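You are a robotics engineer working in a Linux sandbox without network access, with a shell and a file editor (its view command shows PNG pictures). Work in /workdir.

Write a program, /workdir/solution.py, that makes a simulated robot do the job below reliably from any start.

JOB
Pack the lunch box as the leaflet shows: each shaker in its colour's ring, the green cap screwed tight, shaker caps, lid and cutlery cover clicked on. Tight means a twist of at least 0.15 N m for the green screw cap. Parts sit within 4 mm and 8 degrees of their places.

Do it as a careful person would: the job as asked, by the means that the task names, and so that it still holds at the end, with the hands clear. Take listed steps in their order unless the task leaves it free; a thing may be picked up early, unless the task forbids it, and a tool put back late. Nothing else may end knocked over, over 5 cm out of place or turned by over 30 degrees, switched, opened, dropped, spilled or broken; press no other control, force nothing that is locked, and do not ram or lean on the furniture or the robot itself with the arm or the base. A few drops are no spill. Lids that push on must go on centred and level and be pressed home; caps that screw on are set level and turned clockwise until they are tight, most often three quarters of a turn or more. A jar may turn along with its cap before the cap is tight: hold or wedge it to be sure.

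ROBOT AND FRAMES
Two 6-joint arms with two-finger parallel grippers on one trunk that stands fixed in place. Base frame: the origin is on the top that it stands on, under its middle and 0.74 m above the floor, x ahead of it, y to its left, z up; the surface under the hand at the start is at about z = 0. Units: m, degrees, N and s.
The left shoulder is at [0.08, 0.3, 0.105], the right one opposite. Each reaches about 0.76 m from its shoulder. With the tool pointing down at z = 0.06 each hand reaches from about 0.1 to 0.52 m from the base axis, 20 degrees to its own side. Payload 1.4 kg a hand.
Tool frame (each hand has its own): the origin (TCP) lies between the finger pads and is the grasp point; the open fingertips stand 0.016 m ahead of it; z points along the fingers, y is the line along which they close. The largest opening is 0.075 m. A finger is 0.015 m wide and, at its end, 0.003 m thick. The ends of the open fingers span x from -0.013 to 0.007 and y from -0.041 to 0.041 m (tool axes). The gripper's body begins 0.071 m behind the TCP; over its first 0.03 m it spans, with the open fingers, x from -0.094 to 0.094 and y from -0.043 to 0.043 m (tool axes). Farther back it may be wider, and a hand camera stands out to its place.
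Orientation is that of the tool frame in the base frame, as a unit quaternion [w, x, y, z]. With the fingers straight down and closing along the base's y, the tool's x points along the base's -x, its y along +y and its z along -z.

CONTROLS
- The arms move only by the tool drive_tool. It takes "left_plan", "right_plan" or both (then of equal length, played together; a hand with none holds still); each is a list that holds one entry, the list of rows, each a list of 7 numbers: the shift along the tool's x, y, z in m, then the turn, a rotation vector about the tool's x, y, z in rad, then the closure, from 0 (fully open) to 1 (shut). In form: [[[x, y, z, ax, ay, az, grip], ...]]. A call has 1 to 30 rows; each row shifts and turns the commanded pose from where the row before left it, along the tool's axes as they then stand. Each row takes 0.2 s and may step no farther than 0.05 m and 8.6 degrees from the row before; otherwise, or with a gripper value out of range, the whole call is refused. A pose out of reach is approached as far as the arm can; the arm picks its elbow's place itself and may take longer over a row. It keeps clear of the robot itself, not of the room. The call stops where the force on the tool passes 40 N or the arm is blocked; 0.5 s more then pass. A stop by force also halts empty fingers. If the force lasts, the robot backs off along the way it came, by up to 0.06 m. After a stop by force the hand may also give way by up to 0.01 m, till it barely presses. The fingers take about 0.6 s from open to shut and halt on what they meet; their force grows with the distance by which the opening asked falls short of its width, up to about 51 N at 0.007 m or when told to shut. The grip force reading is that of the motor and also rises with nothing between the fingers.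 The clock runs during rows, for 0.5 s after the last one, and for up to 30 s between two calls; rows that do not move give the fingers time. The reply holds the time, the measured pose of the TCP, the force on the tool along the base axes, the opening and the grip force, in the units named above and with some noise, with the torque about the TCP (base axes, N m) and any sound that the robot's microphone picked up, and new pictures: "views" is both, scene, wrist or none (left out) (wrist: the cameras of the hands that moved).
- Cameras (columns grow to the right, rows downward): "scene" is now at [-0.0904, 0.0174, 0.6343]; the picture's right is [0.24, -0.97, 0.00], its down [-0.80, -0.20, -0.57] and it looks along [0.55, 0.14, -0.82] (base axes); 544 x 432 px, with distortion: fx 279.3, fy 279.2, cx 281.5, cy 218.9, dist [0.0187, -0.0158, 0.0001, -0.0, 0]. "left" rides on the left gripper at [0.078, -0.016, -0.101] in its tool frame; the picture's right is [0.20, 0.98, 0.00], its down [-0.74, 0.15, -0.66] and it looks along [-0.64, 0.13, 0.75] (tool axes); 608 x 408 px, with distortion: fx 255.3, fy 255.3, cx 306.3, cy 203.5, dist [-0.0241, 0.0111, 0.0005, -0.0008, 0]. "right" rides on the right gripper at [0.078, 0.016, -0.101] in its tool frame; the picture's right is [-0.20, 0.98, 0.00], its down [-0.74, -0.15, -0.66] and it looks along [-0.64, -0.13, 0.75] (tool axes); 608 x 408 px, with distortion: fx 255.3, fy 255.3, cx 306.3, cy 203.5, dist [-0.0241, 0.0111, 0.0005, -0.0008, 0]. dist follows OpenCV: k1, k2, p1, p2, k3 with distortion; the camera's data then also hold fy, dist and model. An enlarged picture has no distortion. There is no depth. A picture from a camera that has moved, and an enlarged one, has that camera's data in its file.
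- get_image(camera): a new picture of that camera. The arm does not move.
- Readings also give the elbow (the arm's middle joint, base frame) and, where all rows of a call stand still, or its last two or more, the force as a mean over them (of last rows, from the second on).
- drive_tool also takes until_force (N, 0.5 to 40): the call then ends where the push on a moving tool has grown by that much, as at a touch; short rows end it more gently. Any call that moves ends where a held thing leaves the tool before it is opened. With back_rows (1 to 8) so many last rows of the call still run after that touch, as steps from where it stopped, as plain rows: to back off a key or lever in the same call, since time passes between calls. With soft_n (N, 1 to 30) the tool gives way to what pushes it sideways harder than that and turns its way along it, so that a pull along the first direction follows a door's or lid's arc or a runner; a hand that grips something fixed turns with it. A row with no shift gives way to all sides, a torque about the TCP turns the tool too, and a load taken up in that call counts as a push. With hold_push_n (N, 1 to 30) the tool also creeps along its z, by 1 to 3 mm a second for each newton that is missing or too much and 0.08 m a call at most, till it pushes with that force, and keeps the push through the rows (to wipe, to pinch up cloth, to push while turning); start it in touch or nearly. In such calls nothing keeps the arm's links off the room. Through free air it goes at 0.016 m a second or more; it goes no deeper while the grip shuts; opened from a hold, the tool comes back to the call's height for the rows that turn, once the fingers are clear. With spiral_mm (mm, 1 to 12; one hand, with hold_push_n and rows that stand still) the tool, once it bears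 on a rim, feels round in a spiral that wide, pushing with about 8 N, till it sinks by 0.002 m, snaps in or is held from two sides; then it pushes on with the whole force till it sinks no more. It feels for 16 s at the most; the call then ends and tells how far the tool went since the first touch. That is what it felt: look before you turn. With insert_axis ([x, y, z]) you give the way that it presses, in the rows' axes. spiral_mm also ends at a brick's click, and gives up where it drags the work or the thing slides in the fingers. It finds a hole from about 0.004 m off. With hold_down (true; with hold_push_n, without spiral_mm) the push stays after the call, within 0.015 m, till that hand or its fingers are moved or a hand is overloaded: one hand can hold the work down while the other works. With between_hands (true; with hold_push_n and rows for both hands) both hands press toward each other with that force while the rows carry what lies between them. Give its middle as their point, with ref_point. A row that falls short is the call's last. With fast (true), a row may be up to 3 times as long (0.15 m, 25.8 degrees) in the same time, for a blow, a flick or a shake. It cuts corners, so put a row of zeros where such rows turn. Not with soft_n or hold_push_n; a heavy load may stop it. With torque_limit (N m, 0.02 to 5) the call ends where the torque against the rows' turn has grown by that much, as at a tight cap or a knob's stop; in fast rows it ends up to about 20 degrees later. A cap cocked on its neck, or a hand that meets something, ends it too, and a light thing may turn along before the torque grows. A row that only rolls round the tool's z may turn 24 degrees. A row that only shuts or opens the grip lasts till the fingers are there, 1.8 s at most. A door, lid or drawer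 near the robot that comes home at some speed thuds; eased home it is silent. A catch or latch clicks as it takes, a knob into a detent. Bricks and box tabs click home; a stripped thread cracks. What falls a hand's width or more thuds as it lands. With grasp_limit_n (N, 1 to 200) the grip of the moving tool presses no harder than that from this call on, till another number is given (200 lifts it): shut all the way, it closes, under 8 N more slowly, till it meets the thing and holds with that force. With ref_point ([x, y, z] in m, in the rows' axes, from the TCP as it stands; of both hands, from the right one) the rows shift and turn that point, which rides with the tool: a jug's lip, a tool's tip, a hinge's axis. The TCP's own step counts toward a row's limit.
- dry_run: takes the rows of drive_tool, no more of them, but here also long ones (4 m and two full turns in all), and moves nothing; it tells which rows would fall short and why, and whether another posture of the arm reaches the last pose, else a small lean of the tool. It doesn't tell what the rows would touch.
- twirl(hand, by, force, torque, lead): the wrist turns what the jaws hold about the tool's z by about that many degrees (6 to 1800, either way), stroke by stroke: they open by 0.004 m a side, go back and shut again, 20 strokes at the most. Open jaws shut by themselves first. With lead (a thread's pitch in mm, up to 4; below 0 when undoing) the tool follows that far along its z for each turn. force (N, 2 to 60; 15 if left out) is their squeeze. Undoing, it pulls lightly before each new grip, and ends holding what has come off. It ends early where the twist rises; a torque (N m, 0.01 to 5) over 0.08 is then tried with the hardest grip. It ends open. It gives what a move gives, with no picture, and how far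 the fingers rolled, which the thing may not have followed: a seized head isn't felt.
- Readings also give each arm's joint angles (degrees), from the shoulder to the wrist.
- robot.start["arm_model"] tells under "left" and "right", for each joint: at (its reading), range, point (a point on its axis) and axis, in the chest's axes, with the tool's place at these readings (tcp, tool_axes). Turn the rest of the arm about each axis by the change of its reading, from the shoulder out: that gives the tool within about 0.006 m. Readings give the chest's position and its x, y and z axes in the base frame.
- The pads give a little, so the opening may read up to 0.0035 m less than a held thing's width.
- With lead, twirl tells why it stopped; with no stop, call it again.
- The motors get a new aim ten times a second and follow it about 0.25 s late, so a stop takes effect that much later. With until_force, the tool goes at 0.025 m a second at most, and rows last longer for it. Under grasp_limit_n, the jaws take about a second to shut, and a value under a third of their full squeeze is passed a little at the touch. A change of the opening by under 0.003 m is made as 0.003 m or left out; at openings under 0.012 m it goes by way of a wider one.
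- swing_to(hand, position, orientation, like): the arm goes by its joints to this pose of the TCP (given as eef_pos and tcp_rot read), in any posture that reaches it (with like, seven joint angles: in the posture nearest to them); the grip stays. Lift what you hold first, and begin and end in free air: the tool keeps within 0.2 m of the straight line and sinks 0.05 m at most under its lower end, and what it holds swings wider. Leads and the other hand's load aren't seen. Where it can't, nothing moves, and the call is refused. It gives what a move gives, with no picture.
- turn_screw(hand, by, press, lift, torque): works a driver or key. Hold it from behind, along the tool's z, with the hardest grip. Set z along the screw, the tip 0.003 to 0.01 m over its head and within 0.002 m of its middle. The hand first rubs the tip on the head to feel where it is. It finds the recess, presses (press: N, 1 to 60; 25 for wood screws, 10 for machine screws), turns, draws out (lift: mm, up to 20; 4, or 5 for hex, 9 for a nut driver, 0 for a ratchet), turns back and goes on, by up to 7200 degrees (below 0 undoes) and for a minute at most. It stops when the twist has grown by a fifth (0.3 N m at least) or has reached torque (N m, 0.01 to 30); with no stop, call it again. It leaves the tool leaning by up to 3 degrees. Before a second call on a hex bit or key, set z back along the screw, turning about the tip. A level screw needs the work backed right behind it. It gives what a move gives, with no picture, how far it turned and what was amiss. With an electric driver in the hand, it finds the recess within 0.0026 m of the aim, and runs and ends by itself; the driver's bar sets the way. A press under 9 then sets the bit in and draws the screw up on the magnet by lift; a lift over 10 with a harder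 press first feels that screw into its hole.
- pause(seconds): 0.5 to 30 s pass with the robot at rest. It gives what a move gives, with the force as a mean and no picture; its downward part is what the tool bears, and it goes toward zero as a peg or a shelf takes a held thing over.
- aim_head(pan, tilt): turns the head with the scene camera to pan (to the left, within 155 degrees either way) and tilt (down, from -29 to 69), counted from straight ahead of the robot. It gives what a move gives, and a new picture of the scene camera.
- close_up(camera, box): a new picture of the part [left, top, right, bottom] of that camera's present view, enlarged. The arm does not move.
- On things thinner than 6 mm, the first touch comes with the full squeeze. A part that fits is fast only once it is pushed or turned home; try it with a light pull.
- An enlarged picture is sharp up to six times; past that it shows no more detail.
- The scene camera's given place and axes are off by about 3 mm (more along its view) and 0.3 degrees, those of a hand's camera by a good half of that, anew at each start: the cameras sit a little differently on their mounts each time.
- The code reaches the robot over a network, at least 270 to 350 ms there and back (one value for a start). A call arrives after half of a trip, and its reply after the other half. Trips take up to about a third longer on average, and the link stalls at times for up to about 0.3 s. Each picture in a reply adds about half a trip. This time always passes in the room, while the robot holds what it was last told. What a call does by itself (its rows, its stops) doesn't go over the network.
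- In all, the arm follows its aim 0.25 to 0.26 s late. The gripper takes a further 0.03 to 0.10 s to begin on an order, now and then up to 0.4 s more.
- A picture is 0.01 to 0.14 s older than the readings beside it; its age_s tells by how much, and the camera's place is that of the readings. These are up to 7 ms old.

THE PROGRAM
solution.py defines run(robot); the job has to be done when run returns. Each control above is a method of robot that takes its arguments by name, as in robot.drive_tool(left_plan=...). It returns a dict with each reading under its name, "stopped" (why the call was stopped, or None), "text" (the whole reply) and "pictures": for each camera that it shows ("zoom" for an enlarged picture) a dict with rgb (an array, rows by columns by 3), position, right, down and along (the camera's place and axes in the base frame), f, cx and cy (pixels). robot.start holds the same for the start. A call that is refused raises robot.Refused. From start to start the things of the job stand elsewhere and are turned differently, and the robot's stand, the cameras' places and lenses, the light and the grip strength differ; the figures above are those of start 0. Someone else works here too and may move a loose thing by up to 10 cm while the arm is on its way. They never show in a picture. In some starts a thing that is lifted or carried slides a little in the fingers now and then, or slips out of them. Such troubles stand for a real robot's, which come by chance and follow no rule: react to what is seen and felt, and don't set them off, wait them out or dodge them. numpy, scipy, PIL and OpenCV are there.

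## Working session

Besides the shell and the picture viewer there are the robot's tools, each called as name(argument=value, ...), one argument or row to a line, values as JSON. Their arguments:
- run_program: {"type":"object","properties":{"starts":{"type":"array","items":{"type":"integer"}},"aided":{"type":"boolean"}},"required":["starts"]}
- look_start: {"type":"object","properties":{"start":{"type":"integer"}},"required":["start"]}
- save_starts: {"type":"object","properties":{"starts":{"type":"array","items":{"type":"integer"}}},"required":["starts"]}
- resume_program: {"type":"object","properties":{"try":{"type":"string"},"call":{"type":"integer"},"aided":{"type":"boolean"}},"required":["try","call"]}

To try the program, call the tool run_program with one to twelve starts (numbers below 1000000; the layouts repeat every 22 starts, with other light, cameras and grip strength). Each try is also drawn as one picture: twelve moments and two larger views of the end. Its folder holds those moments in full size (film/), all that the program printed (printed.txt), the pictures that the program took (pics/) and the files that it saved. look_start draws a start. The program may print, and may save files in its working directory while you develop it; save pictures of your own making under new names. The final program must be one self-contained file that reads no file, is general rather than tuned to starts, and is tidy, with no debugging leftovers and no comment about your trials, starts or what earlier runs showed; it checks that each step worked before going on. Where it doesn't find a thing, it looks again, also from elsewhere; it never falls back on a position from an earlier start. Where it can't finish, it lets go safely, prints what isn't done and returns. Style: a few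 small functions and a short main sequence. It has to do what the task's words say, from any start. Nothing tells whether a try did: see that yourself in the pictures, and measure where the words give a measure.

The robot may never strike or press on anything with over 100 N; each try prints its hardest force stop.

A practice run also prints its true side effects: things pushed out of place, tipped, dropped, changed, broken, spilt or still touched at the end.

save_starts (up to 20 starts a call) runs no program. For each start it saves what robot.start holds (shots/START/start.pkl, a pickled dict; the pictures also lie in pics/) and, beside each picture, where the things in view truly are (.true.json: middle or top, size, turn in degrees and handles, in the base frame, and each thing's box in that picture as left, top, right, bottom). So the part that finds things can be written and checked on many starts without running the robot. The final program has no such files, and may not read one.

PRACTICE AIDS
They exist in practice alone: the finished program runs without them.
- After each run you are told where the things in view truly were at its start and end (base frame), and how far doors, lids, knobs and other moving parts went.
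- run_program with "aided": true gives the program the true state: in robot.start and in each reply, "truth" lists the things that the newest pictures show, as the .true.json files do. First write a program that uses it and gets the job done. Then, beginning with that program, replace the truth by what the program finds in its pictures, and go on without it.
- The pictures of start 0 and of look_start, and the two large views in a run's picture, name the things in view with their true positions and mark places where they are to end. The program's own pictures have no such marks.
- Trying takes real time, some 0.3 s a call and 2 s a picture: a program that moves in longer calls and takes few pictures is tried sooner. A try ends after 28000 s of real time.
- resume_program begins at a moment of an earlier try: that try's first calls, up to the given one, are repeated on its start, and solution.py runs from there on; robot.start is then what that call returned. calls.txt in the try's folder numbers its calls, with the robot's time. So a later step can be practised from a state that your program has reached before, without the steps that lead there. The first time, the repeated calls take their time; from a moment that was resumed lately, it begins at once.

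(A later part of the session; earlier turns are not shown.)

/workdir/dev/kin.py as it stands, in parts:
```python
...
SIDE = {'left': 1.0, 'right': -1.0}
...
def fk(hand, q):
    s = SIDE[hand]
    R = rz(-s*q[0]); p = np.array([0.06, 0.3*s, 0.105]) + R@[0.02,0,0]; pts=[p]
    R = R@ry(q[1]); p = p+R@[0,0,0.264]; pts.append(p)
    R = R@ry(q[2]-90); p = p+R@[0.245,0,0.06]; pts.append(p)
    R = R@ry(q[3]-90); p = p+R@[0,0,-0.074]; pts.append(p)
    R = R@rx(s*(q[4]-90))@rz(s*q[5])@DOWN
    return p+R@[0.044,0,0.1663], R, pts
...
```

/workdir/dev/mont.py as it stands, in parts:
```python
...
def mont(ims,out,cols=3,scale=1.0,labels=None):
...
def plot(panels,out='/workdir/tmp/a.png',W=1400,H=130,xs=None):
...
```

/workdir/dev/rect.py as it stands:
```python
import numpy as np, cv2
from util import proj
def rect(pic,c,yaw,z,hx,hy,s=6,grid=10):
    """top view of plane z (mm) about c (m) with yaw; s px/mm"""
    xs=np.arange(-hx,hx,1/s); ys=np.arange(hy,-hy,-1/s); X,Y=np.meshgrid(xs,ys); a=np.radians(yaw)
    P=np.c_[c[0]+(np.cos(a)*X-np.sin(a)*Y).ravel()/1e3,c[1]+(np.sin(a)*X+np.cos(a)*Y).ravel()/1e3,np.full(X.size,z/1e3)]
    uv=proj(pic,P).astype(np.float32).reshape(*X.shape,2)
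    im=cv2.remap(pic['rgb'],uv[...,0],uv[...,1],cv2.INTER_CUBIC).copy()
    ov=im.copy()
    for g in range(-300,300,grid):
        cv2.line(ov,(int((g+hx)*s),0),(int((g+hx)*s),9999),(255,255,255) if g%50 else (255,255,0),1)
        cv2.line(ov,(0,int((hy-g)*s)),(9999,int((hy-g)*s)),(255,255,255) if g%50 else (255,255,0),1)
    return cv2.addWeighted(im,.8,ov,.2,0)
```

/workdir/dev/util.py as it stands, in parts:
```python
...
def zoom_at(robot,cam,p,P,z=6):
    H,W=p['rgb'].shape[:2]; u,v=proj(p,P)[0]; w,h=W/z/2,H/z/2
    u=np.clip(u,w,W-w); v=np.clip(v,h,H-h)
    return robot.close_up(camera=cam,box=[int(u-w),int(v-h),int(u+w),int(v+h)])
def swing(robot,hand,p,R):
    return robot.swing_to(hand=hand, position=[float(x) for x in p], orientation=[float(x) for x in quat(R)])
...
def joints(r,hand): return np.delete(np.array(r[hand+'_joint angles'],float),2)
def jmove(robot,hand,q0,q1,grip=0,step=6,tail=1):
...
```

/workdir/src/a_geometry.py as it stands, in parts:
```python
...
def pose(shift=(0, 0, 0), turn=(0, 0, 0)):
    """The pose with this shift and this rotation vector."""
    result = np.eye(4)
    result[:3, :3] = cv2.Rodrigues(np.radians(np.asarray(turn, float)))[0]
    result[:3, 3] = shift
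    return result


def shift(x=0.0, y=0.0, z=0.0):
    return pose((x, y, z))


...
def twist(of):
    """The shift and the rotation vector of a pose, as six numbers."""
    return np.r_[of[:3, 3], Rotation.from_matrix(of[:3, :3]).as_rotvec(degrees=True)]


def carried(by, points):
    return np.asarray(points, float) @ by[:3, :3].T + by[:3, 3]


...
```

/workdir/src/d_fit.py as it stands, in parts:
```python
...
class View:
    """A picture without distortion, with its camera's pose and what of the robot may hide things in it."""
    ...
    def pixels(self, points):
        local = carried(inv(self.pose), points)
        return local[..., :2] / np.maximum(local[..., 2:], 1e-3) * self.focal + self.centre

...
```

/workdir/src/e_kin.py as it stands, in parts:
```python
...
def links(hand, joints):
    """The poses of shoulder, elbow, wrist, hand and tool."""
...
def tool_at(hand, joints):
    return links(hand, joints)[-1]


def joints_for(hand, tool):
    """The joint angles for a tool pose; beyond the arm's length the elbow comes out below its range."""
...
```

```bash
cd /workdir; cat > tmp/f3.py <<'EOF'
import sys; sys.path.insert(0,'dev')
from lib import *
from scipy.optimize import least_squares
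out=pickle.load(open(sys.argv[1] if len(sys.argv)>1 else 'tmp/cal.pkl','rb'))
def grav(h,q):
    def U(q):
        L=links(h,q); z=lambda T,p: carried(T,p)[2]
        return 9.81e-3*(1.2*z(L[0],(0,0,130))+1.0*z(L[1],(120,0,55))+.45*z(L[2],(0,0,-50))+.4*z(L[3],(0,0,20))+.7*z(L[3],(15,0,80)))
    return np.array([-(U(q+d)-U(q))/np.radians(.01) for d in .01*np.eye(6)])
pred={}
for st,D in out.items():
    h=D[0]['h']
    for d in D: d['qq']=joints_for(h,d['tcp']); d['g']=grav(h,d['qq']); d['mount']=inv(d['tcp'])@d['cam']
    def model(x,d):
        q=d['qq']+x[:6]+x[15:21]*d['g']+x[21:27]*np.clip(d['cmd']-d['q'],-.5,.5)*2
        cam=shift(*x[27:30])@tool_at(h,q)@pose(x[6:9],x[9:12])@d['mount']
        box=d['T']@pose((x[12],x[13],0),(0,0,x[14]))
        return inv(cam)@box
    def res(x,sig,raw=False):
        r=[]
        for d in D:
            e=twist(inv(model(x,d))@(inv(d['cam'])@d['box']))
            w=e/(d['doubt']+[.2,.2,.2,.05,.05,.05]); r.append(e if raw else w/(1+(w/1.5)**2)**.3)
        if raw: return np.array(r)
        return np.r_[np.ravel(r),x/sig]
    for name,(m,fl,bk,bs) in dict(tool=(20,0,0,0),base=(2,0,0,20),both=(20,0,0,20),toolflex=(20,1,.5,0),baseflex=(2,1,.5,20)).items():
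        sig=np.r_[[3]*6,[m]*3,[.3]*3,[.4]*3,[fl]*6,[bk]*6,[bs]*3]+1e-4
        s=least_squares(res,np.zeros(30),args=(sig,),x_scale=sig,max_nfev=30); x=s.x
        print(st,name,round(s.cost),'off',x[:6],'mount',x[6:12],'base',x[27:],*(('\n     flex',x[15:21],'back',x[21:27],'medres',np.median(abs(res(x,sig,1)),0)) if fl else ()))
    pred[st]=[d['cam']@model(x,d) for d in D]
pickle.dump(pred,open('tmp/pred.pkl','wb'))
EOF
python3 tmp/f3.py
```

```text
0 tool 333 off [ 0.48 -2.01  2.45 -3.69 -0.62 -0.99] mount [ 0.1  -2.08 -8.46 -0.43 -0.05  0.01] base [-0.  0. -0.]
0 base 185 off [-0.49  0.54 -1.2  -2.87 -0.6  -1.12] mount [-0.52 -1.56 -3.06 -0.2  -0.01  0.04] base [-17.54  -1.87  -2.71]
0 both 183 off [-0.54  0.5  -1.34 -2.71 -0.58 -1.2 ] mount [-0.37 -1.93 -4.79 -0.18  0.01  0.01] base [-16.94  -2.17  -5.12]
0 toolflex 264 off [ 0.46 -3.72  4.97 -3.07 -0.62 -1.34] mount [ 0.92 -1.83 -3.74 -0.29  0.23  0.01] base [-0.  0. -0.] 
     flex [-0.    0.38 -0.62  1.22  2.49  0.84] back [-0.12  0.06 -0.04 -0.1  -0.04 -0.05] medres [1.43 0.79 0.56 0.76 0.2  0.16]
0 baseflex 152 off [-0.62 -0.05 -2.85 -2.16 -0.65 -1.3 ] mount [-0.37 -1.54 -1.13 -0.16  0.12  0.04] base [-17.43  -2.99  -4.17] 
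     flex [0.   0.07 0.21 0.   0.5  0.77] back [-0.25  0.04 -0.03 -0.12 -0.12 -0.07] medres [0.16 0.59 0.43 0.41 0.23 0.11]
4 tool 237 off [-1.02  0.87 -1.04  2.32 -0.47 -4.05] mount [-0.87  2.06  3.39 -0.01 -0.15 -0.04] base [0. 0. 0.]
4 base 158 off [-0.76 -0.13  0.41  2.32 -0.66 -4.46] mount [-0.31  0.7  -2.55 -0.13 -0.48 -0.06] base [10.5   4.3  -4.09]
4 both 157 off [-0.78 -0.14  0.46  2.29 -0.66 -4.49] mount [-0.28  0.63 -3.28 -0.13 -0.49 -0.05] base [10.66  4.5  -4.62]
4 toolflex 168 off [-1.02  1.95 -3.69  2.35 -0.57 -4.4 ] mount [-0.35  0.91  3.75  0.07 -0.28 -0.04] base [0. 0. 0.] 
     flex [ 0.   -0.13  0.41  0.09  0.27  0.07] back [-0.31 -0.09 -0.05 -0.01 -0.09 -0.06] medres [0.94 0.55 0.44 0.33 0.21 0.08]
4 baseflex 120 off [-0.63 -0.99  0.18  2.28 -0.63 -4.34] mount [-0.29  0.72  0.34 -0.13 -0.3  -0.06] base [11.7   4.06 -1.87] 
     flex [-0.    0.09  0.06  0.64  1.02  0.38] back [-0.25 -0.12 -0.06 -0.03 -0.08 -0.06] medres [0.26 0.42 0.49 0.36 0.3  0.09]
8 tool 138 off [-0.42 -0.94  2.3  -2.31 -2.3  -0.53] mount [-1.43 -1.49 -1.72 -0.17 -0.24  0.01] base [-0.  0. -0.]
8 base 122 off [-0.6  -0.17  0.7  -1.59 -2.3  -0.56] mount [-1.63 -1.25 -1.15 -0.14 -0.24  0.03] base [-4.67  2.57 -2.75]
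8 both 121 off [-0.59 -0.18  0.71 -1.59 -2.3  -0.57] mount [-1.64 -1.28 -1.26 -0.15 -0.23  0.01] base [-4.62  2.58 -2.87]
8 toolflex 108 off [-0.43 -1.59  3.01 -2.28 -2.29 -0.45] mount [-1.1  -0.82 -1.51 -0.06 -0.2   0.  ] base [-0.  0. -0.] 
     flex [-0.    0.11 -0.16  0.3   0.46  0.85] back [-0.17 -0.01 -0.06 -0.03 -0.02 -0.12] medres [0.23 0.73 0.58 0.31 0.24 0.18]
8 baseflex 100 off [-0.46 -0.3   0.73 -1.53 -2.29 -0.42] mount [-1.44 -0.97 -0.64 -0.08 -0.24  0.02] base [-3.78  3.32 -2.52] 
     flex [ 0.    0.03 -0.03  0.14  0.21  0.93] back [-0.2   0.   -0.04 -0.04 -0.03 -0.12] medres [0.26 0.41 0.57 0.23 0.27 0.19]
```

View /workdir/tmp/b.png

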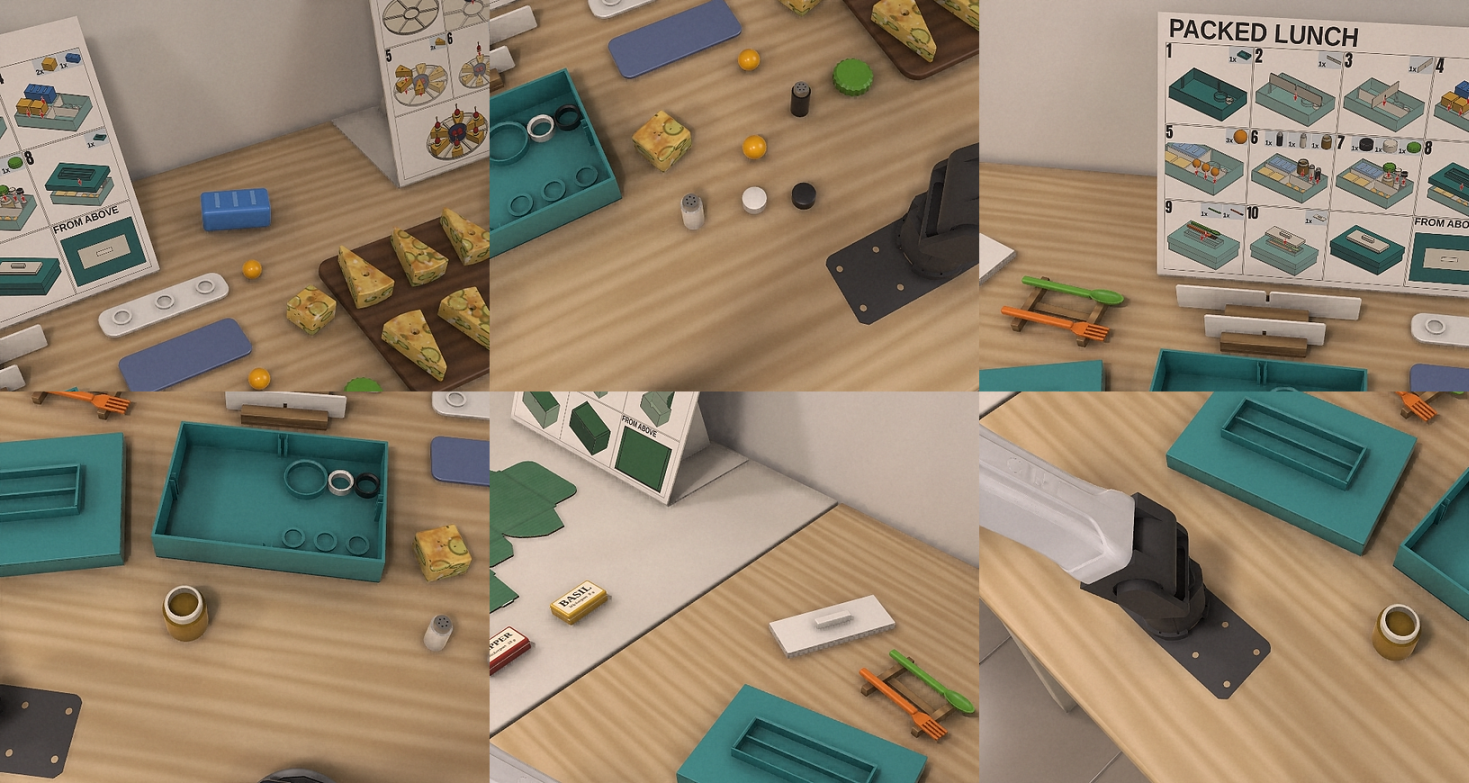

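```bash
cd /workdir; cat > solution.py <<'EOF'
import numpy as np, os, time, sys, json
sys.path.insert(0,'/workdir/dev')
from util import *
def run(robot):
    UP=np.array([0,-15,75,75,90,0.]); Q={}
    for h in SIDE:
        q=UP.copy(); q[0]=joints(robot.start,h)[0]; swing(robot,h,*fk(h,q)[:2])
        q2=np.array([-130,-15,75,75,90,0.]); jmove(robot,h,q,q2)
        q3=np.array([-140,35,60,60,90,0.]); jmove(robot,h,q2,q3); Q[h]=q3
    pan=robot.start['head pan, tilt'][0]; T={}
    for dp in (-56,-28,0,28,56):
        r=robot.aim_head(pan=pan+dp,tilt=52); p=r['pictures']['scene']; H,W=p['rgb'].shape[:2]; f=p['f']
        for dv in (-.24,.24):
            r=robot.close_up(camera='scene',box=[int(W/2-.35*f),int(H/2+(dv-.28)*f),int(W/2+.35*f),int(H/2+(dv+.28)*f)])
            for t in r['truth']: T[t['name']+str(t['centre'])]=t
    json.dump(list(T.values()),open('truth.json','w'))
    c=np.array([t for t in T.values() if t['name']=='long divider'][0]['centre'])+[.11,0,.12]
    r=robot.aim_head(pan=float(np.degrees(np.arctan2(c[1],c[0]+.1))),tilt=35); p=r['pictures']['scene']
    zoom_at(robot,'scene',p,c,4)
EOF
```

```text
(no output)
```

run_program(
  starts=[1,2,3,5,6,7,9,12,13,14,16,18],
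  aided=true,
)

```text
start 1: the program ran to its end; ended at 38 s after 23 calls; force stops 0; side effects: none; picture: runs/008_start1/film.png
truly, at the start (base frame, m): lunch box middle [0.306, 0.266, 0.021], turned -87.0 degrees; long divider middle [0.487, 0.261, 0.024], turned -100.0 degrees; short divider middle [0.443, 0.268, 0.024], turned -100.0 degrees; ice pack middle [0.302, -0.003, 0.018], turned -110.0 degrees; frittata square middle [0.251, 0.101, 0.015], turned 41.0 degrees; frittata square middle [0.355, -0.144, 0.015], turned -114.0 degrees; orange tomato middle [0.418, 0.142, 0.012], turned -32.0 degrees; orange tomato middle [0.484, 0.101, 0.018], turned -19.0 degrees; orange tomato middle [0.375, -0.027, 0.018], turned -167.0 degrees; dressing pot middle [0.086, 0.125, 0.022], turned 34.0 degrees; salt shaker middle [0.285, -0.127, 0.022], turned 106.0 degrees; pepper shaker middle [0.183, 0.112, 0.022], turned -82.0 degrees; travel fork middle [0.411, 0.468, 0.016], turned -91.0 degrees; travel spoon middle [0.464, 0.467, 0.016], turned -91.0 degrees; green screw cap middle [0.135, -0.139, 0.008], turned 99.0 degrees; white shaker cap middle [0.539, -0.104, 0.006], turned -162.0 degrees
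truly, at the end (base frame, m): lunch box middle [0.306, 0.266, 0.021], turned -87.0 degrees; long divider middle [0.487, 0.261, 0.024], turned -100.0 degrees; short divider middle [0.443, 0.268, 0.024], turned -100.0 degrees; ice pack middle [0.302, -0.003, 0.018], turned -110.0 degrees; frittata square middle [0.251, 0.101, 0.015], turned 41.0 degrees; frittata square middle [0.355, -0.144, 0.015], turned -114.0 degrees; orange tomato middle [0.418, 0.142, 0.012], turned -32.0 degrees; orange tomato middle [0.484, 0.101, 0.018], turned -19.0 degrees; orange tomato middle [0.375, -0.027, 0.018], turned -167.0 degrees; dressing pot middle [0.086, 0.125, 0.022], turned 34.0 degrees; salt shaker middle [0.285, -0.127, 0.022], turned 106.0 degrees; pepper shaker middle [0.183, 0.112, 0.022], turned -82.0 degrees; travel fork middle [0.411, 0.468, 0.016], turned -91.0 degrees; travel spoon middle [0.464, 0.467, 0.016], turned -91.0 degrees; green screw cap middle [0.135, -0.139, 0.008], turned 99.0 degrees; white shaker cap middle [0.539, -0.104, 0.006], turned -162.0 degrees

start 2: the program ran to its end; ended at 37 s after 23 calls; force stops 0; side effects: none; picture: runs/008_start2/film.png
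truly, at the start (base frame, m): lunch box middle [0.235, 0.328, 0.021], turned 179.0 degrees; long divider middle [0.453, 0.25, 0.024], turned -94.0 degrees; short divider middle [0.409, 0.253, 0.024], turned -94.0 degrees; ice pack middle [0.256, 0.108, 0.018], turned -172.0 degrees; frittata square middle [0.41, 0.077, 0.021], turned 55.0 degrees; frittata square middle [0.448, -0.128, 0.015], turned -24.0 degrees; orange tomato middle [0.301, -0.075, 0.012], turned 170.0 degrees; orange tomato middle [0.41, -0.034, 0.018], turned 26.0 degrees; orange tomato middle [0.228, -0.035, 0.012], turned -118.0 degrees; dressing pot middle [0.104, -0.038, 0.022], turned -5.0 degrees; salt shaker middle [0.18, 0.171, 0.022], turned 127.0 degrees; pepper shaker middle [0.335, 0.188, 0.022], turned -166.0 degrees; travel fork middle [0.374, 0.486, 0.016], turned -54.0 degrees; travel spoon middle [0.416, 0.517, 0.016], turned -54.0 degrees; green screw cap middle [0.304, 0.027, 0.008], turned -95.0 degrees; white shaker cap middle [0.09, 0.139, 0.006], turned 111.0 degrees
truly, at the end (base frame, m): lunch box middle [0.235, 0.328, 0.021], turned 179.0 degrees; long divider middle [0.453, 0.25, 0.024], turned -94.0 degrees; short divider middle [0.409, 0.253, 0.024], turned -94.0 degrees; ice pack middle [0.256, 0.108, 0.018], turned -172.0 degrees; frittata square middle [0.41, 0.077, 0.021], turned 55.0 degrees; frittata square middle [0.448, -0.128, 0.015], turned -24.0 degrees; orange tomato middle [0.301, -0.075, 0.012], turned 170.0 degrees; orange tomato middle [0.41, -0.034, 0.018], turned 26.0 degrees; orange tomato middle [0.228, -0.035, 0.012], turned -118.0 degrees; dressing pot middle [0.104, -0.038, 0.022], turned -5.0 degrees; salt shaker middle [0.18, 0.171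, 0.022], turned 127.0 degrees; pepper shaker middle [0.335, 0.188, 0.022], turned -166.0 degrees; travel fork middle [0.374, 0.486, 0.016], turned -54.0 degrees; travel spoon middle [0.416, 0.517, 0.016], turned -54.0 degrees; green screw cap middle [0.304, 0.027, 0.008], turned -95.0 degrees; white shaker cap middle [0.09, 0.139, 0.006], turned 111.0 degrees

start 3: the program ran to its end; ended at 34 s after 23 calls; force stops 0; side effects: none; picture: runs/008_start3/film.png
truly, at the start (base frame, m): lunch box middle [0.219, 0.464, 0.021], turned -167.0 degrees; long divider middle [0.471, 0.482, 0.024], turned -107.0 degrees; short divider middle [0.428, 0.495, 0.024], turned -107.0 degrees; ice pack middle [0.284, 0.17, 0.018], turned -4.0 degrees; frittata square middle [0.312, 0.263, 0.015], turned -162.0 degrees; frittata square middle [0.408, 0.111, 0.015], turned 111.0 degrees; orange tomato middle [0.62, 0.237, 0.012], turned 167.0 degrees; orange tomato middle [0.394, 0.047, 0.012], turned 168.0 degrees; orange tomato middle [0.26, 0.099, 0.012], turned -144.0 degrees; dressing pot middle [0.171, 0.191, 0.022], turned 12.0 degrees; salt shaker middle [0.337, 0.332, 0.022], turned -86.0 degrees; pepper shaker middle [0.593, 0.096, 0.022], turned -176.0 degrees; travel fork middle [0.44, 0.699, 0.016], turned -74.0 degrees; travel spoon middle [0.491, 0.714, 0.016], turned -74.0 degrees; green screw cap middle [0.165, 0.274, 0.008], turned 176.0 degrees; white shaker cap middle [0.193, 0.044, 0.006], turned 159.0 degrees
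truly, at the end (base frame, m): lunch box middle [0.219, 0.464, 0.021], turned -167.0 degrees; long divider middle [0.471, 0.482, 0.024], turned -107.0 degrees; short divider middle [0.428, 0.495, 0.024], turned -107.0 degrees; ice pack middle [0.284, 0.17, 0.018], turned -4.0 degrees; frittata square middle [0.312, 0.263, 0.015], turned -162.0 degrees; frittata square middle [0.408, 0.111, 0.015], turned 111.0 degrees; orange tomato middle [0.62, 0.237, 0.012], turned 167.0 degrees; orange tomato middle [0.394, 0.047, 0.012], turned 168.0 degrees; orange tomato middle [0.26, 0.099, 0.012], turned -144.0 degrees; dressing pot middle [0.171, 0.191, 0.022], turned 12.0 degrees; salt shaker middle [0.337, 0.332, 0.022], turned -86.0 degrees; pepper shaker middle [0.593, 0.096, 0.022], turned -176.0 degrees; travel fork middle [0.44, 0.699, 0.016], turned -74.0 degrees; travel spoon middle [0.491, 0.714, 0.016], turned -74.0 degrees; green screw cap middle [0.165, 0.274, 0.008], turned 176.0 degrees; white shaker cap middle [0.193, 0.044, 0.006], turned 159.0 degrees

start 5: the program ran to its end; ended at 37 s after 23 calls; force stops 0; side effects: none; picture: runs/008_start5/film.png
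truly, at the start (base frame, m): lunch box middle [0.243, 0.207, 0.021], turned 177.0 degrees; long divider middle [0.453, 0.167, 0.024], turned -108.0 degrees; short divider middle [0.411, 0.181, 0.024], turned -108.0 degrees; ice pack middle [0.181, -0.206, 0.018], turned 17.0 degrees; frittata square middle [0.39, -0.093, 0.021], turned -72.0 degrees; frittata square middle [0.28, 0.02, 0.015], turned -88.0 degrees; orange tomato middle [0.331, -0.074, 0.012], turned 92.0 degrees; orange tomato middle [0.322, -0.122, 0.012], turned -72.0 degrees; orange tomato middle [0.105, -0.084, 0.012], turned 172.0 degrees; dressing pot middle [0.35, -0.192, 0.022], turned 160.0 degrees; salt shaker middle [0.226, 0.005, 0.022], turned 175.0 degrees; pepper shaker middle [0.245, -0.049, 0.022], turned -59.0 degrees; travel fork middle [0.352, 0.407, 0.016], turned -122.0 degrees; travel spoon middle [0.396, 0.379, 0.016], turned -122.0 degrees; green screw cap middle [0.356, 0.049, 0.008], turned 171.0 degrees; white shaker cap middle [0.434, -0.218, 0.006], turned 10.0 degrees
truly, at the end (base frame, m): lunch box middle [0.243, 0.207, 0.021], turned 177.0 degrees; long divider middle [0.453, 0.167, 0.024], turned -108.0 degrees; short divider middle [0.411, 0.181, 0.024], turned -108.0 degrees; ice pack middle [0.181, -0.206, 0.018], turned 17.0 degrees; frittata square middle [0.39, -0.093, 0.021], turned -72.0 degrees; frittata square middle [0.28, 0.02, 0.015], turned -88.0 degrees; orange tomato middle [0.331, -0.074, 0.012], turned 92.0 degrees; orange tomato middle [0.322, -0.122, 0.012], turned -72.0 degrees; dressing pot middle [0.35, -0.192, 0.022], turned 160.0 degrees; salt shaker middle [0.226, 0.005, 0.022], turned 175.0 degrees; pepper shaker middle [0.245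, -0.049, 0.022], turned -59.0 degrees; travel fork middle [0.352, 0.407, 0.016], turned -122.0 degrees; travel spoon middle [0.396, 0.379, 0.016], turned -122.0 degrees; green screw cap middle [0.356, 0.049, 0.008], turned 171.0 degrees; white shaker cap middle [0.434, -0.218, 0.006], turned 10.0 degrees; black shaker cap middle [0.644, -0.169, 0.006], turned -142.0 degrees

start 6: the program ran to its end; ended at 38 s after 23 calls; force stops 0; side effects: none; picture: runs/008_start6/film.png
truly, at the start (base frame, m): lunch box middle [0.251, 0.362, 0.021], turned 132.0 degrees; long divider middle [0.483, 0.363, 0.024], turned -84.0 degrees; short divider middle [0.439, 0.358, 0.024], turned -84.0 degrees; ice pack middle [0.172, 0.15, 0.018], turned -169.0 degrees; frittata square middle [0.381, 0.096, 0.021], turned -40.0 degrees; frittata square middle [0.463, -0.032, 0.015], turned 157.0 degrees; orange tomato middle [0.469, 0.131, 0.018], turned 25.0 degrees; orange tomato middle [0.644, 0.079, 0.012], turned -162.0 degrees; orange tomato middle [0.425, 0.237, 0.012], turned -26.0 degrees; dressing pot middle [0.285, -0.048, 0.022], turned 94.0 degrees; salt shaker middle [0.063, 0.064, 0.022], turned 171.0 degrees; pepper shaker middle [0.124, -0.032, 0.022], turned -144.0 degrees; travel fork middle [0.416, 0.583, 0.016], turned -87.0 degrees; travel spoon middle [0.469, 0.586, 0.016], turned -87.0 degrees; green screw cap middle [0.332, 0.19, 0.008], turned -88.0 degrees; white shaker cap middle [0.275, 0.078, 0.006], turned -115.0 degrees
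truly, at the end (base frame, m): lunch box middle [0.251, 0.362, 0.021], turned 132.0 degrees; long divider middle [0.483, 0.363, 0.024], turned -84.0 degrees; short divider middle [0.439, 0.358, 0.024], turned -84.0 degrees; ice pack middle [0.172, 0.15, 0.018], turned -169.0 degrees; frittata square middle [0.381, 0.096, 0.021], turned -40.0 degrees; frittata square middle [0.463, -0.032, 0.015], turned 157.0 degrees; orange tomato middle [0.469, 0.131, 0.018], turned 25.0 degrees; orange tomato middle [0.644, 0.079, 0.012], turned -162.0 degrees; orange tomato middle [0.425, 0.237, 0.012], turned -26.0 degrees; dressing pot middle [0.285, -0.048, 0.022], turned 94.0 degrees; salt shaker middle [0.063, 0.064, 0.022], turned 171.0 degrees; pepper shaker middle [0.124, -0.032, 0.022], turned -144.0 degrees; travel fork middle [0.416, 0.583, 0.016], turned -87.0 degrees; travel spoon middle [0.469, 0.586, 0.016], turned -87.0 degrees; green screw cap middle [0.332, 0.19, 0.008], turned -88.0 degrees; white shaker cap middle [0.275, 0.078, 0.006], turned -115.0 degrees

start 7: the program ran to its end; ended at 37 s after 23 calls; force stops 0; side effects: none; picture: runs/008_start7/film.png
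truly, at the start (base frame, m): lunch box middle [0.3, 0.132, 0.021], turned -91.0 degrees; long divider middle [0.487, 0.163, 0.024], turned -77.0 degrees; short divider middle [0.444, 0.153, 0.024], turned -77.0 degrees; ice pack middle [0.315, -0.055, 0.018], turned -90.0 degrees; frittata square middle [0.431, -0.011, 0.019], turned 37.0 degrees; frittata square middle [0.25, -0.063, 0.015], turned -98.0 degrees; orange tomato middle [0.576, -0.112, 0.012], turned -27.0 degrees; orange tomato middle [0.508, -0.128, 0.018], turned -76.0 degrees; orange tomato middle [0.362, -0.218, 0.012], turned -68.0 degrees; dressing pot middle [0.136, 0.048, 0.022], turned -99.0 degrees; salt shaker middle [0.252, -0.143, 0.022], turned 76.0 degrees; pepper shaker middle [0.542, -0.226, 0.022], turned -44.0 degrees; travel fork middle [0.428, 0.376, 0.016], turned -69.0 degrees; travel spoon middle [0.478, 0.395, 0.016], turned -69.0 degrees; green screw cap middle [0.148, 0.175, 0.008], turned -144.0 degrees; white shaker cap middle [0.114, -0.156, 0.006], turned -32.0 degrees
truly, at the end (base frame, m): lunch box middle [0.3, 0.132, 0.021], turned -91.0 degrees; long divider middle [0.487, 0.163, 0.024], turned -77.0 degrees; short divider middle [0.444, 0.153, 0.024], turned -77.0 degrees; ice pack middle [0.315, -0.055, 0.018], turned -90.0 degrees; frittata square middle [0.431, -0.011, 0.019], turned 37.0 degrees; frittata square middle [0.25, -0.063, 0.015], turned -98.0 degrees; orange tomato middle [0.576, -0.112, 0.012], turned -27.0 degrees; orange tomato middle [0.508, -0.128, 0.018], turned -76.0 degrees; orange tomato middle [0.362, -0.218, 0.012], turned -68.0 degrees; dressing pot middle [0.136, 0.048, 0.022], turned -99.0 degrees; salt shaker middle [0.252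, -0.143, 0.022], turned 76.0 degrees; pepper shaker middle [0.542, -0.226, 0.022], turned -44.0 degrees; travel fork middle [0.428, 0.376, 0.016], turned -69.0 degrees; travel spoon middle [0.478, 0.395, 0.016], turned -69.0 degrees; green screw cap middle [0.148, 0.175, 0.008], turned -144.0 degrees; black shaker cap middle [0.186, -0.108, 0.006], turned 158.0 degrees

start 9: the program ran to its end; ended at 37 s after 23 calls; force stops 0; side effects: none; picture: runs/008_start9/film.png
truly, at the start (base frame, m): lunch box middle [0.302, 0.268, 0.021], turned -90.0 degrees; long divider middle [0.459, 0.253, 0.024], turned -94.0 degrees; short divider middle [0.415, 0.256, 0.024], turned -94.0 degrees; ice pack middle [0.126, -0.133, 0.018], turned 95.0 degrees; frittata square middle [0.306, -0.04, 0.015], turned 69.0 degrees; frittata square middle [0.389, -0.046, 0.021], turned -124.0 degrees; orange tomato middle [0.475, 0.117, 0.012], turned 4.0 degrees; orange tomato middle [0.244, 0.095, 0.012], turned 142.0 degrees; orange tomato middle [0.278, -0.147, 0.012], turned -122.0 degrees; dressing pot middle [0.149, 0.156, 0.022], turned -137.0 degrees; salt shaker middle [0.092, 0.092, 0.022], turned -87.0 degrees; pepper shaker middle [0.619, 0.02, 0.022], turned -162.0 degrees; travel fork middle [0.401, 0.498, 0.016], turned -68.0 degrees; travel spoon middle [0.45, 0.517, 0.016], turned -68.0 degrees; green screw cap middle [0.326, 0.059, 0.008], turned 21.0 degrees; white shaker cap middle [0.1, -0.023, 0.006], turned -53.0 degrees
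truly, at the end (base frame, m): lunch box middle [0.302, 0.268, 0.021], turned -90.0 degrees; long divider middle [0.459, 0.253, 0.024], turned -94.0 degrees; short divider middle [0.415, 0.256, 0.024], turned -94.0 degrees; ice pack middle [0.126, -0.133, 0.018], turned 95.0 degrees; frittata square middle [0.306, -0.04, 0.015], turned 69.0 degrees; frittata square middle [0.389, -0.046, 0.021], turned -124.0 degrees; orange tomato middle [0.475, 0.117, 0.012], turned 4.0 degrees; orange tomato middle [0.244, 0.095, 0.012], turned 142.0 degrees; orange tomato middle [0.278, -0.147, 0.012], turned -122.0 degrees; dressing pot middle [0.149, 0.156, 0.022], turned -137.0 degrees; salt shaker middle [0.092, 0.092, 0.022], turned -87.0 degrees; pepper shaker middle [0.619, 0.02, 0.022], turned -162.0 degrees; travel fork middle [0.401, 0.498, 0.016], turned -68.0 degrees; travel spoon middle [0.45, 0.517, 0.016], turned -68.0 degrees; green screw cap middle [0.326, 0.059, 0.008], turned 21.0 degrees; white shaker cap middle [0.1, -0.023, 0.006], turned -53.0 degrees

start 12: the program ran to its end; ended at 36 s after 23 calls; force stops 0; side effects: none; picture: runs/008_start12/film.png
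truly, at the start (base frame, m): lunch box middle [0.242, 0.378, 0.021], turned -9.0 degrees; long divider middle [0.485, 0.383, 0.024], turned -99.0 degrees; short divider middle [0.442, 0.39, 0.024], turned -99.0 degrees; ice pack middle [0.217, -0.005, 0.018], turned -33.0 degrees; frittata square middle [0.221, 0.226, 0.015], turned -58.0 degrees; frittata square middle [0.356, 0.072, 0.019], turned -67.0 degrees; orange tomato middle [0.364, -0.004, 0.012], turned -135.0 degrees; orange tomato middle [0.612, 0.098, 0.012], turned 14.0 degrees; orange tomato middle [0.493, 0.15, 0.018], turned 133.0 degrees; dressing pot middle [0.364, 0.237, 0.022], turned 143.0 degrees; salt shaker middle [0.158, 0.138, 0.022], turned 127.0 degrees; pepper shaker middle [0.278, 0.117, 0.022], turned -14.0 degrees; travel fork middle [0.438, 0.587, 0.016], turned -73.0 degrees; travel spoon middle [0.489, 0.602, 0.016], turned -73.0 degrees; green screw cap middle [0.521, -0.003, 0.008], turned -158.0 degrees; white shaker cap middle [0.432, 0.273, 0.006], turned -43.0 degrees
truly, at the end (base frame, m): lunch box middle [0.242, 0.378, 0.021], turned -9.0 degrees; long divider middle [0.485, 0.383, 0.024], turned -99.0 degrees; short divider middle [0.442, 0.39, 0.024], turned -99.0 degrees; ice pack middle [0.217, -0.005, 0.018], turned -33.0 degrees; frittata square middle [0.221, 0.226, 0.015], turned -58.0 degrees; frittata square middle [0.356, 0.072, 0.019], turned -67.0 degrees; orange tomato middle [0.364, -0.004, 0.012], turned -135.0 degrees; orange tomato middle [0.612, 0.098, 0.012], turned 14.0 degrees; orange tomato middle [0.493, 0.15, 0.018], turned 133.0 degrees; dressing pot middle [0.364, 0.237, 0.022], turned 143.0 degrees; salt shaker middle [0.158, 0.138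, 0.022], turned 127.0 degrees; pepper shaker middle [0.278, 0.117, 0.022], turned -14.0 degrees; travel fork middle [0.438, 0.587, 0.016], turned -73.0 degrees; travel spoon middle [0.489, 0.602, 0.016], turned -73.0 degrees; green screw cap middle [0.521, -0.003, 0.008], turned -158.0 degrees; white shaker cap middle [0.432, 0.273, 0.006], turned -43.0 degrees

start 13: the program ran to its end; ended at 36 s after 23 calls; force stops 0; side effects: none; picture: runs/008_start13/film.png
truly, at the start (base frame, m): lunch box middle [0.195, 0.459, 0.021], turned -94.0 degrees; long divider middle [0.489, 0.422, 0.024], turned -83.0 degrees; short divider middle [0.445, 0.416, 0.024], turned -83.0 degrees; ice pack middle [0.589, 0.123, 0.018], turned 92.0 degrees; frittata square middle [0.37, 0.3, 0.021], turned -44.0 degrees; frittata square middle [0.403, 0.111, 0.015], turned -163.0 degrees; orange tomato middle [0.319, 0.191, 0.012], turned 17.0 degrees; orange tomato middle [0.39, 0.204, 0.018], turned -67.0 degrees; orange tomato middle [0.229, 0.082, 0.012], turned 163.0 degrees; dressing pot middle [0.256, 0.214, 0.022], turned -126.0 degrees; salt shaker middle [0.18, 0.051, 0.022], turned 51.0 degrees; pepper shaker middle [0.252, 0.286, 0.022], turned 22.0 degrees; travel fork middle [0.365, 0.674, 0.016], turned -118.0 degrees; travel spoon middle [0.412, 0.65, 0.016], turned -118.0 degrees; green screw cap middle [0.072, 0.13, 0.008], turned -111.0 degrees; white shaker cap middle [0.313, 0.457, 0.006], turned -139.0 degrees
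truly, at the end (base frame, m): lunch box middle [0.195, 0.459, 0.021], turned -94.0 degrees; long divider middle [0.489, 0.422, 0.024], turned -83.0 degrees; short divider middle [0.445, 0.416, 0.024], turned -83.0 degrees; ice pack middle [0.589, 0.123, 0.018], turned 92.0 degrees; frittata square middle [0.37, 0.3, 0.021], turned -44.0 degrees; frittata square middle [0.403, 0.111, 0.015], turned -163.0 degrees; orange tomato middle [0.319, 0.191, 0.012], turned 17.0 degrees; orange tomato middle [0.39, 0.204, 0.018], turned -67.0 degrees; orange tomato middle [0.229, 0.082, 0.012], turned 163.0 degrees; dressing pot middle [0.256, 0.214, 0.022], turned -126.0 degrees; salt shaker middle [0.18, 0.051, 0.022], turned 51.0 degrees; pepper shaker middle [0.252, 0.286, 0.022], turned 22.0 degrees; travel fork middle [0.365, 0.674, 0.016], turned -118.0 degrees; travel spoon middle [0.412, 0.65, 0.016], turned -118.0 degrees; green screw cap middle [0.072, 0.13, 0.008], turned -111.0 degrees; white shaker cap middle [0.313, 0.457, 0.006], turned -139.0 degrees

start 14: the program ran to its end; ended at 37 s after 23 calls; force stops 0; side effects: none; picture: runs/008_start14/film.png
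truly, at the start (base frame, m): lunch box middle [0.251, 0.389, 0.021], turned -170.0 degrees; long divider middle [0.476, 0.361, 0.024], turned -92.0 degrees; short divider middle [0.432, 0.363, 0.024], turned -92.0 degrees; ice pack middle [0.244, 0.103, 0.018], turned -14.0 degrees; frittata square middle [0.161, 0.193, 0.015], turned -117.0 degrees; frittata square middle [0.422, 0.028, 0.019], turned 175.0 degrees; orange tomato middle [0.584, 0.02, 0.012], turned 90.0 degrees; orange tomato middle [0.291, -0.035, 0.012], turned 178.0 degrees; orange tomato middle [0.442, 0.134, 0.012], turned 8.0 degrees; dressing pot middle [0.075, 0.143, 0.022], turned -81.0 degrees; salt shaker middle [0.251, 0.027, 0.022], turned 155.0 degrees; pepper shaker middle [0.501, -0.02, 0.022], turned 151.0 degrees; travel fork middle [0.395, 0.579, 0.016], turned -98.0 degrees; travel spoon middle [0.448, 0.572, 0.016], turned -98.0 degrees; green screw cap middle [0.343, 0.241, 0.008], turned 146.0 degrees; white shaker cap middle [0.255, 0.206, 0.006], turned -10.0 degrees
truly, at the end (base frame, m): lunch box middle [0.251, 0.389, 0.021], turned -170.0 degrees; long divider middle [0.476, 0.361, 0.024], turned -92.0 degrees; short divider middle [0.432, 0.363, 0.024], turned -92.0 degrees; ice pack middle [0.244, 0.103, 0.018], turned -14.0 degrees; frittata square middle [0.161, 0.193, 0.015], turned -117.0 degrees; frittata square middle [0.422, 0.028, 0.019], turned 175.0 degrees; orange tomato middle [0.584, 0.02, 0.012], turned 90.0 degrees; orange tomato middle [0.291, -0.035, 0.012], turned 178.0 degrees; orange tomato middle [0.442, 0.134, 0.012], turned 8.0 degrees; dressing pot middle [0.075, 0.143, 0.022], turned -81.0 degrees; salt shaker middle [0.251, 0.027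, 0.022], turned 155.0 degrees; pepper shaker middle [0.501, -0.02, 0.022], turned 151.0 degrees; travel fork middle [0.395, 0.579, 0.016], turned -98.0 degrees; travel spoon middle [0.448, 0.572, 0.016], turned -98.0 degrees; green screw cap middle [0.343, 0.241, 0.008], turned 146.0 degrees; white shaker cap middle [0.255, 0.206, 0.006], turned -10.0 degrees

start 16: the program ran to its end; ended at 37 s after 23 calls; force stops 0; side effects: none; picture: runs/008_start16/film.png
truly, at the start (base frame, m): lunch box middle [0.201, 0.517, 0.021], turned -90.0 degrees; long divider middle [0.369, 0.505, 0.024], turned -90.0 degrees; short divider middle [0.325, 0.505, 0.024], turned -90.0 degrees; ice pack middle [0.205, 0.255, 0.018], turned 4.0 degrees; frittata square middle [0.423, 0.111, 0.015], turned 38.0 degrees; frittata square middle [0.204, 0.17, 0.015], turned 155.0 degrees; orange tomato middle [0.309, 0.356, 0.012], turned 144.0 degrees; orange tomato middle [0.472, 0.286, 0.012], turned 107.0 degrees; orange tomato middle [0.288, 0.209, 0.018], turned 68.0 degrees; salt shaker middle [-0.044, 0.152, 0.022], turned -130.0 degrees; pepper shaker middle [0.013, 0.45, 0.022], turned 163.0 degrees; travel fork middle [0.268, 0.735, 0.016], turned -105.0 degrees; travel spoon middle [0.319, 0.722, 0.016], turned -105.0 degrees; green screw cap middle [-0.039, 0.259, 0.008], turned -74.0 degrees; white shaker cap middle [-0.045, 0.422, 0.006], turned 89.0 degrees; black shaker cap middle [0.115, 0.161, 0.006], turned -20.0 degrees
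truly, at the end (base frame, m): lunch box middle [0.201, 0.517, 0.021], turned -90.0 degrees; long divider middle [0.369, 0.505, 0.024], turned -90.0 degrees; short divider middle [0.325, 0.505, 0.024], turned -90.0 degrees; ice pack middle [0.205, 0.255, 0.018], turned 4.0 degrees; frittata square middle [0.423, 0.111, 0.015], turned 38.0 degrees; frittata square middle [0.204, 0.17, 0.015], turned 155.0 degrees; orange tomato middle [0.309, 0.356, 0.012], turned 144.0 degrees; orange tomato middle [0.472, 0.286, 0.012], turned 107.0 degrees; orange tomato middle [0.288, 0.209, 0.018], turned 68.0 degrees; dressing pot middle [0.172, 0.349, 0.022], turned -154.0 degrees; travel fork middle [0.268, 0.735, 0.016], turned -105.0 degrees; travel spoon middle [0.319, 0.722, 0.016], turned -105.0 degrees; green screw cap middle [-0.039, 0.259, 0.008], turned -74.0 degrees; white shaker cap middle [-0.045, 0.422, 0.006], turned 89.0 degrees; black shaker cap middle [0.115, 0.161, 0.006], turned -20.0 degrees; lunch box lid middle [0.104, 0.811, 0.02], turned 117.0 degrees

start 18: the program ran to its end; ended at 39 s after 23 calls; force stops 0; side effects: none; picture: runs/008_start18/film.png
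truly, at the start (base frame, m): lunch box middle [0.295, 0.193, 0.021], turned -92.0 degrees; long divider middle [0.489, 0.166, 0.024], turned -82.0 degrees; short divider middle [0.446, 0.16, 0.024], turned -82.0 degrees; ice pack middle [0.069, 0.138, 0.018], turned 163.0 degrees; frittata square middle [0.462, -0.159, 0.021], turned -57.0 degrees; frittata square middle [0.396, 0.026, 0.015], turned -103.0 degrees; orange tomato middle [0.074, -0.066, 0.012], turned 169.0 degrees; orange tomato middle [0.339, -0.24, 0.012], turned -149.0 degrees; orange tomato middle [0.392, -0.168, 0.018], turned -160.0 degrees; dressing pot middle [0.294, -0.132, 0.022], turned -131.0 degrees; salt shaker middle [0.178, -0.065, 0.022], turned -109.0 degrees; pepper shaker middle [0.098, -0.129, 0.022], turned -171.0 degrees; travel fork middle [0.415, 0.422, 0.016], turned -95.0 degrees; travel spoon middle [0.468, 0.418, 0.016], turned -95.0 degrees; green screw cap middle [0.182, -0.207, 0.008], turned -3.0 degrees; white shaker cap middle [0.464, -0.25, 0.006], turned -19.0 degrees
truly, at the end (base frame, m): lunch box middle [0.295, 0.193, 0.021], turned -92.0 degrees; long divider middle [0.489, 0.166, 0.024], turned -82.0 degrees; short divider middle [0.446, 0.16, 0.024], turned -82.0 degrees; ice pack middle [0.069, 0.138, 0.018], turned 163.0 degrees; frittata square middle [0.462, -0.159, 0.021], turned -57.0 degrees; frittata square middle [0.396, 0.026, 0.015], turned -103.0 degrees; orange tomato middle [0.074, -0.066, 0.012], turned 169.0 degrees; orange tomato middle [0.339, -0.24, 0.012], turned -149.0 degrees; orange tomato middle [0.392, -0.168, 0.018], turned -160.0 degrees; dressing pot middle [0.294, -0.132, 0.022], turned -131.0 degrees; salt shaker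 middle [0.178, -0.065, 0.022], turned -109.0 degrees; pepper shaker middle [0.098, -0.129, 0.022], turned -171.0 degrees; travel fork middle [0.415, 0.422, 0.016], turned -95.0 degrees; travel spoon middle [0.468, 0.418, 0.016], turned -95.0 degrees; green screw cap middle [0.182, -0.207, 0.008], turned -3.0 degrees; white shaker cap middle [0.464, -0.25, 0.006], turned -19.0 degrees
```

```bash
cd /workdir
cat >> dev/lib.py <<'EOF'
def load_pic(f):
    p=json.load(open(f[:-4]+'.json')); p['rgb']=cv2.imread(f)[:,:,::-1].copy(); return p
def ortho(views,z=10,x=(-150,750),y=(-650,1000),s=2):
    X,Y=np.meshgrid(np.arange(x[1],x[0],-s),np.arange(y[1],y[0],-s),indexing='ij'); P=np.stack([X,Y,np.full(X.shape,z)],-1)
    out=np.zeros(X.shape+(3,),np.uint8); best=np.zeros(X.shape)
    for v in views:
        uv=v.pixels(P); w=np.minimum(uv,v.size-uv).min(-1); im=cv2.remap(v.rgb,*np.float32(uv).transpose(2,0,1),cv2.INTER_LINEAR)
        m=w>best; out[m]=im[m]; best[m]=w[m]
    return out
EOF
cat > tmp/o1.py <<'EOF'
import sys; sys.path.insert(0,'dev')
from lib import *
ims=[];L=[];S=[1,2,3,5,6,7,9,12,13,14,16,18]
for s in S:
    f=sorted(glob.glob(f'runs/008_start{s}/pics/*zoom.png'))
    ims.append(ortho([View(load_pic(g)) for g in f[:-1]],s=3)); L.append(f[-1])
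mont(ims,'tmp/a.png',3,1,S); mont(L,'tmp/b.png',4,.75,S)
EOF
python3 tmp/o1.py
```

```text
(no output)
```

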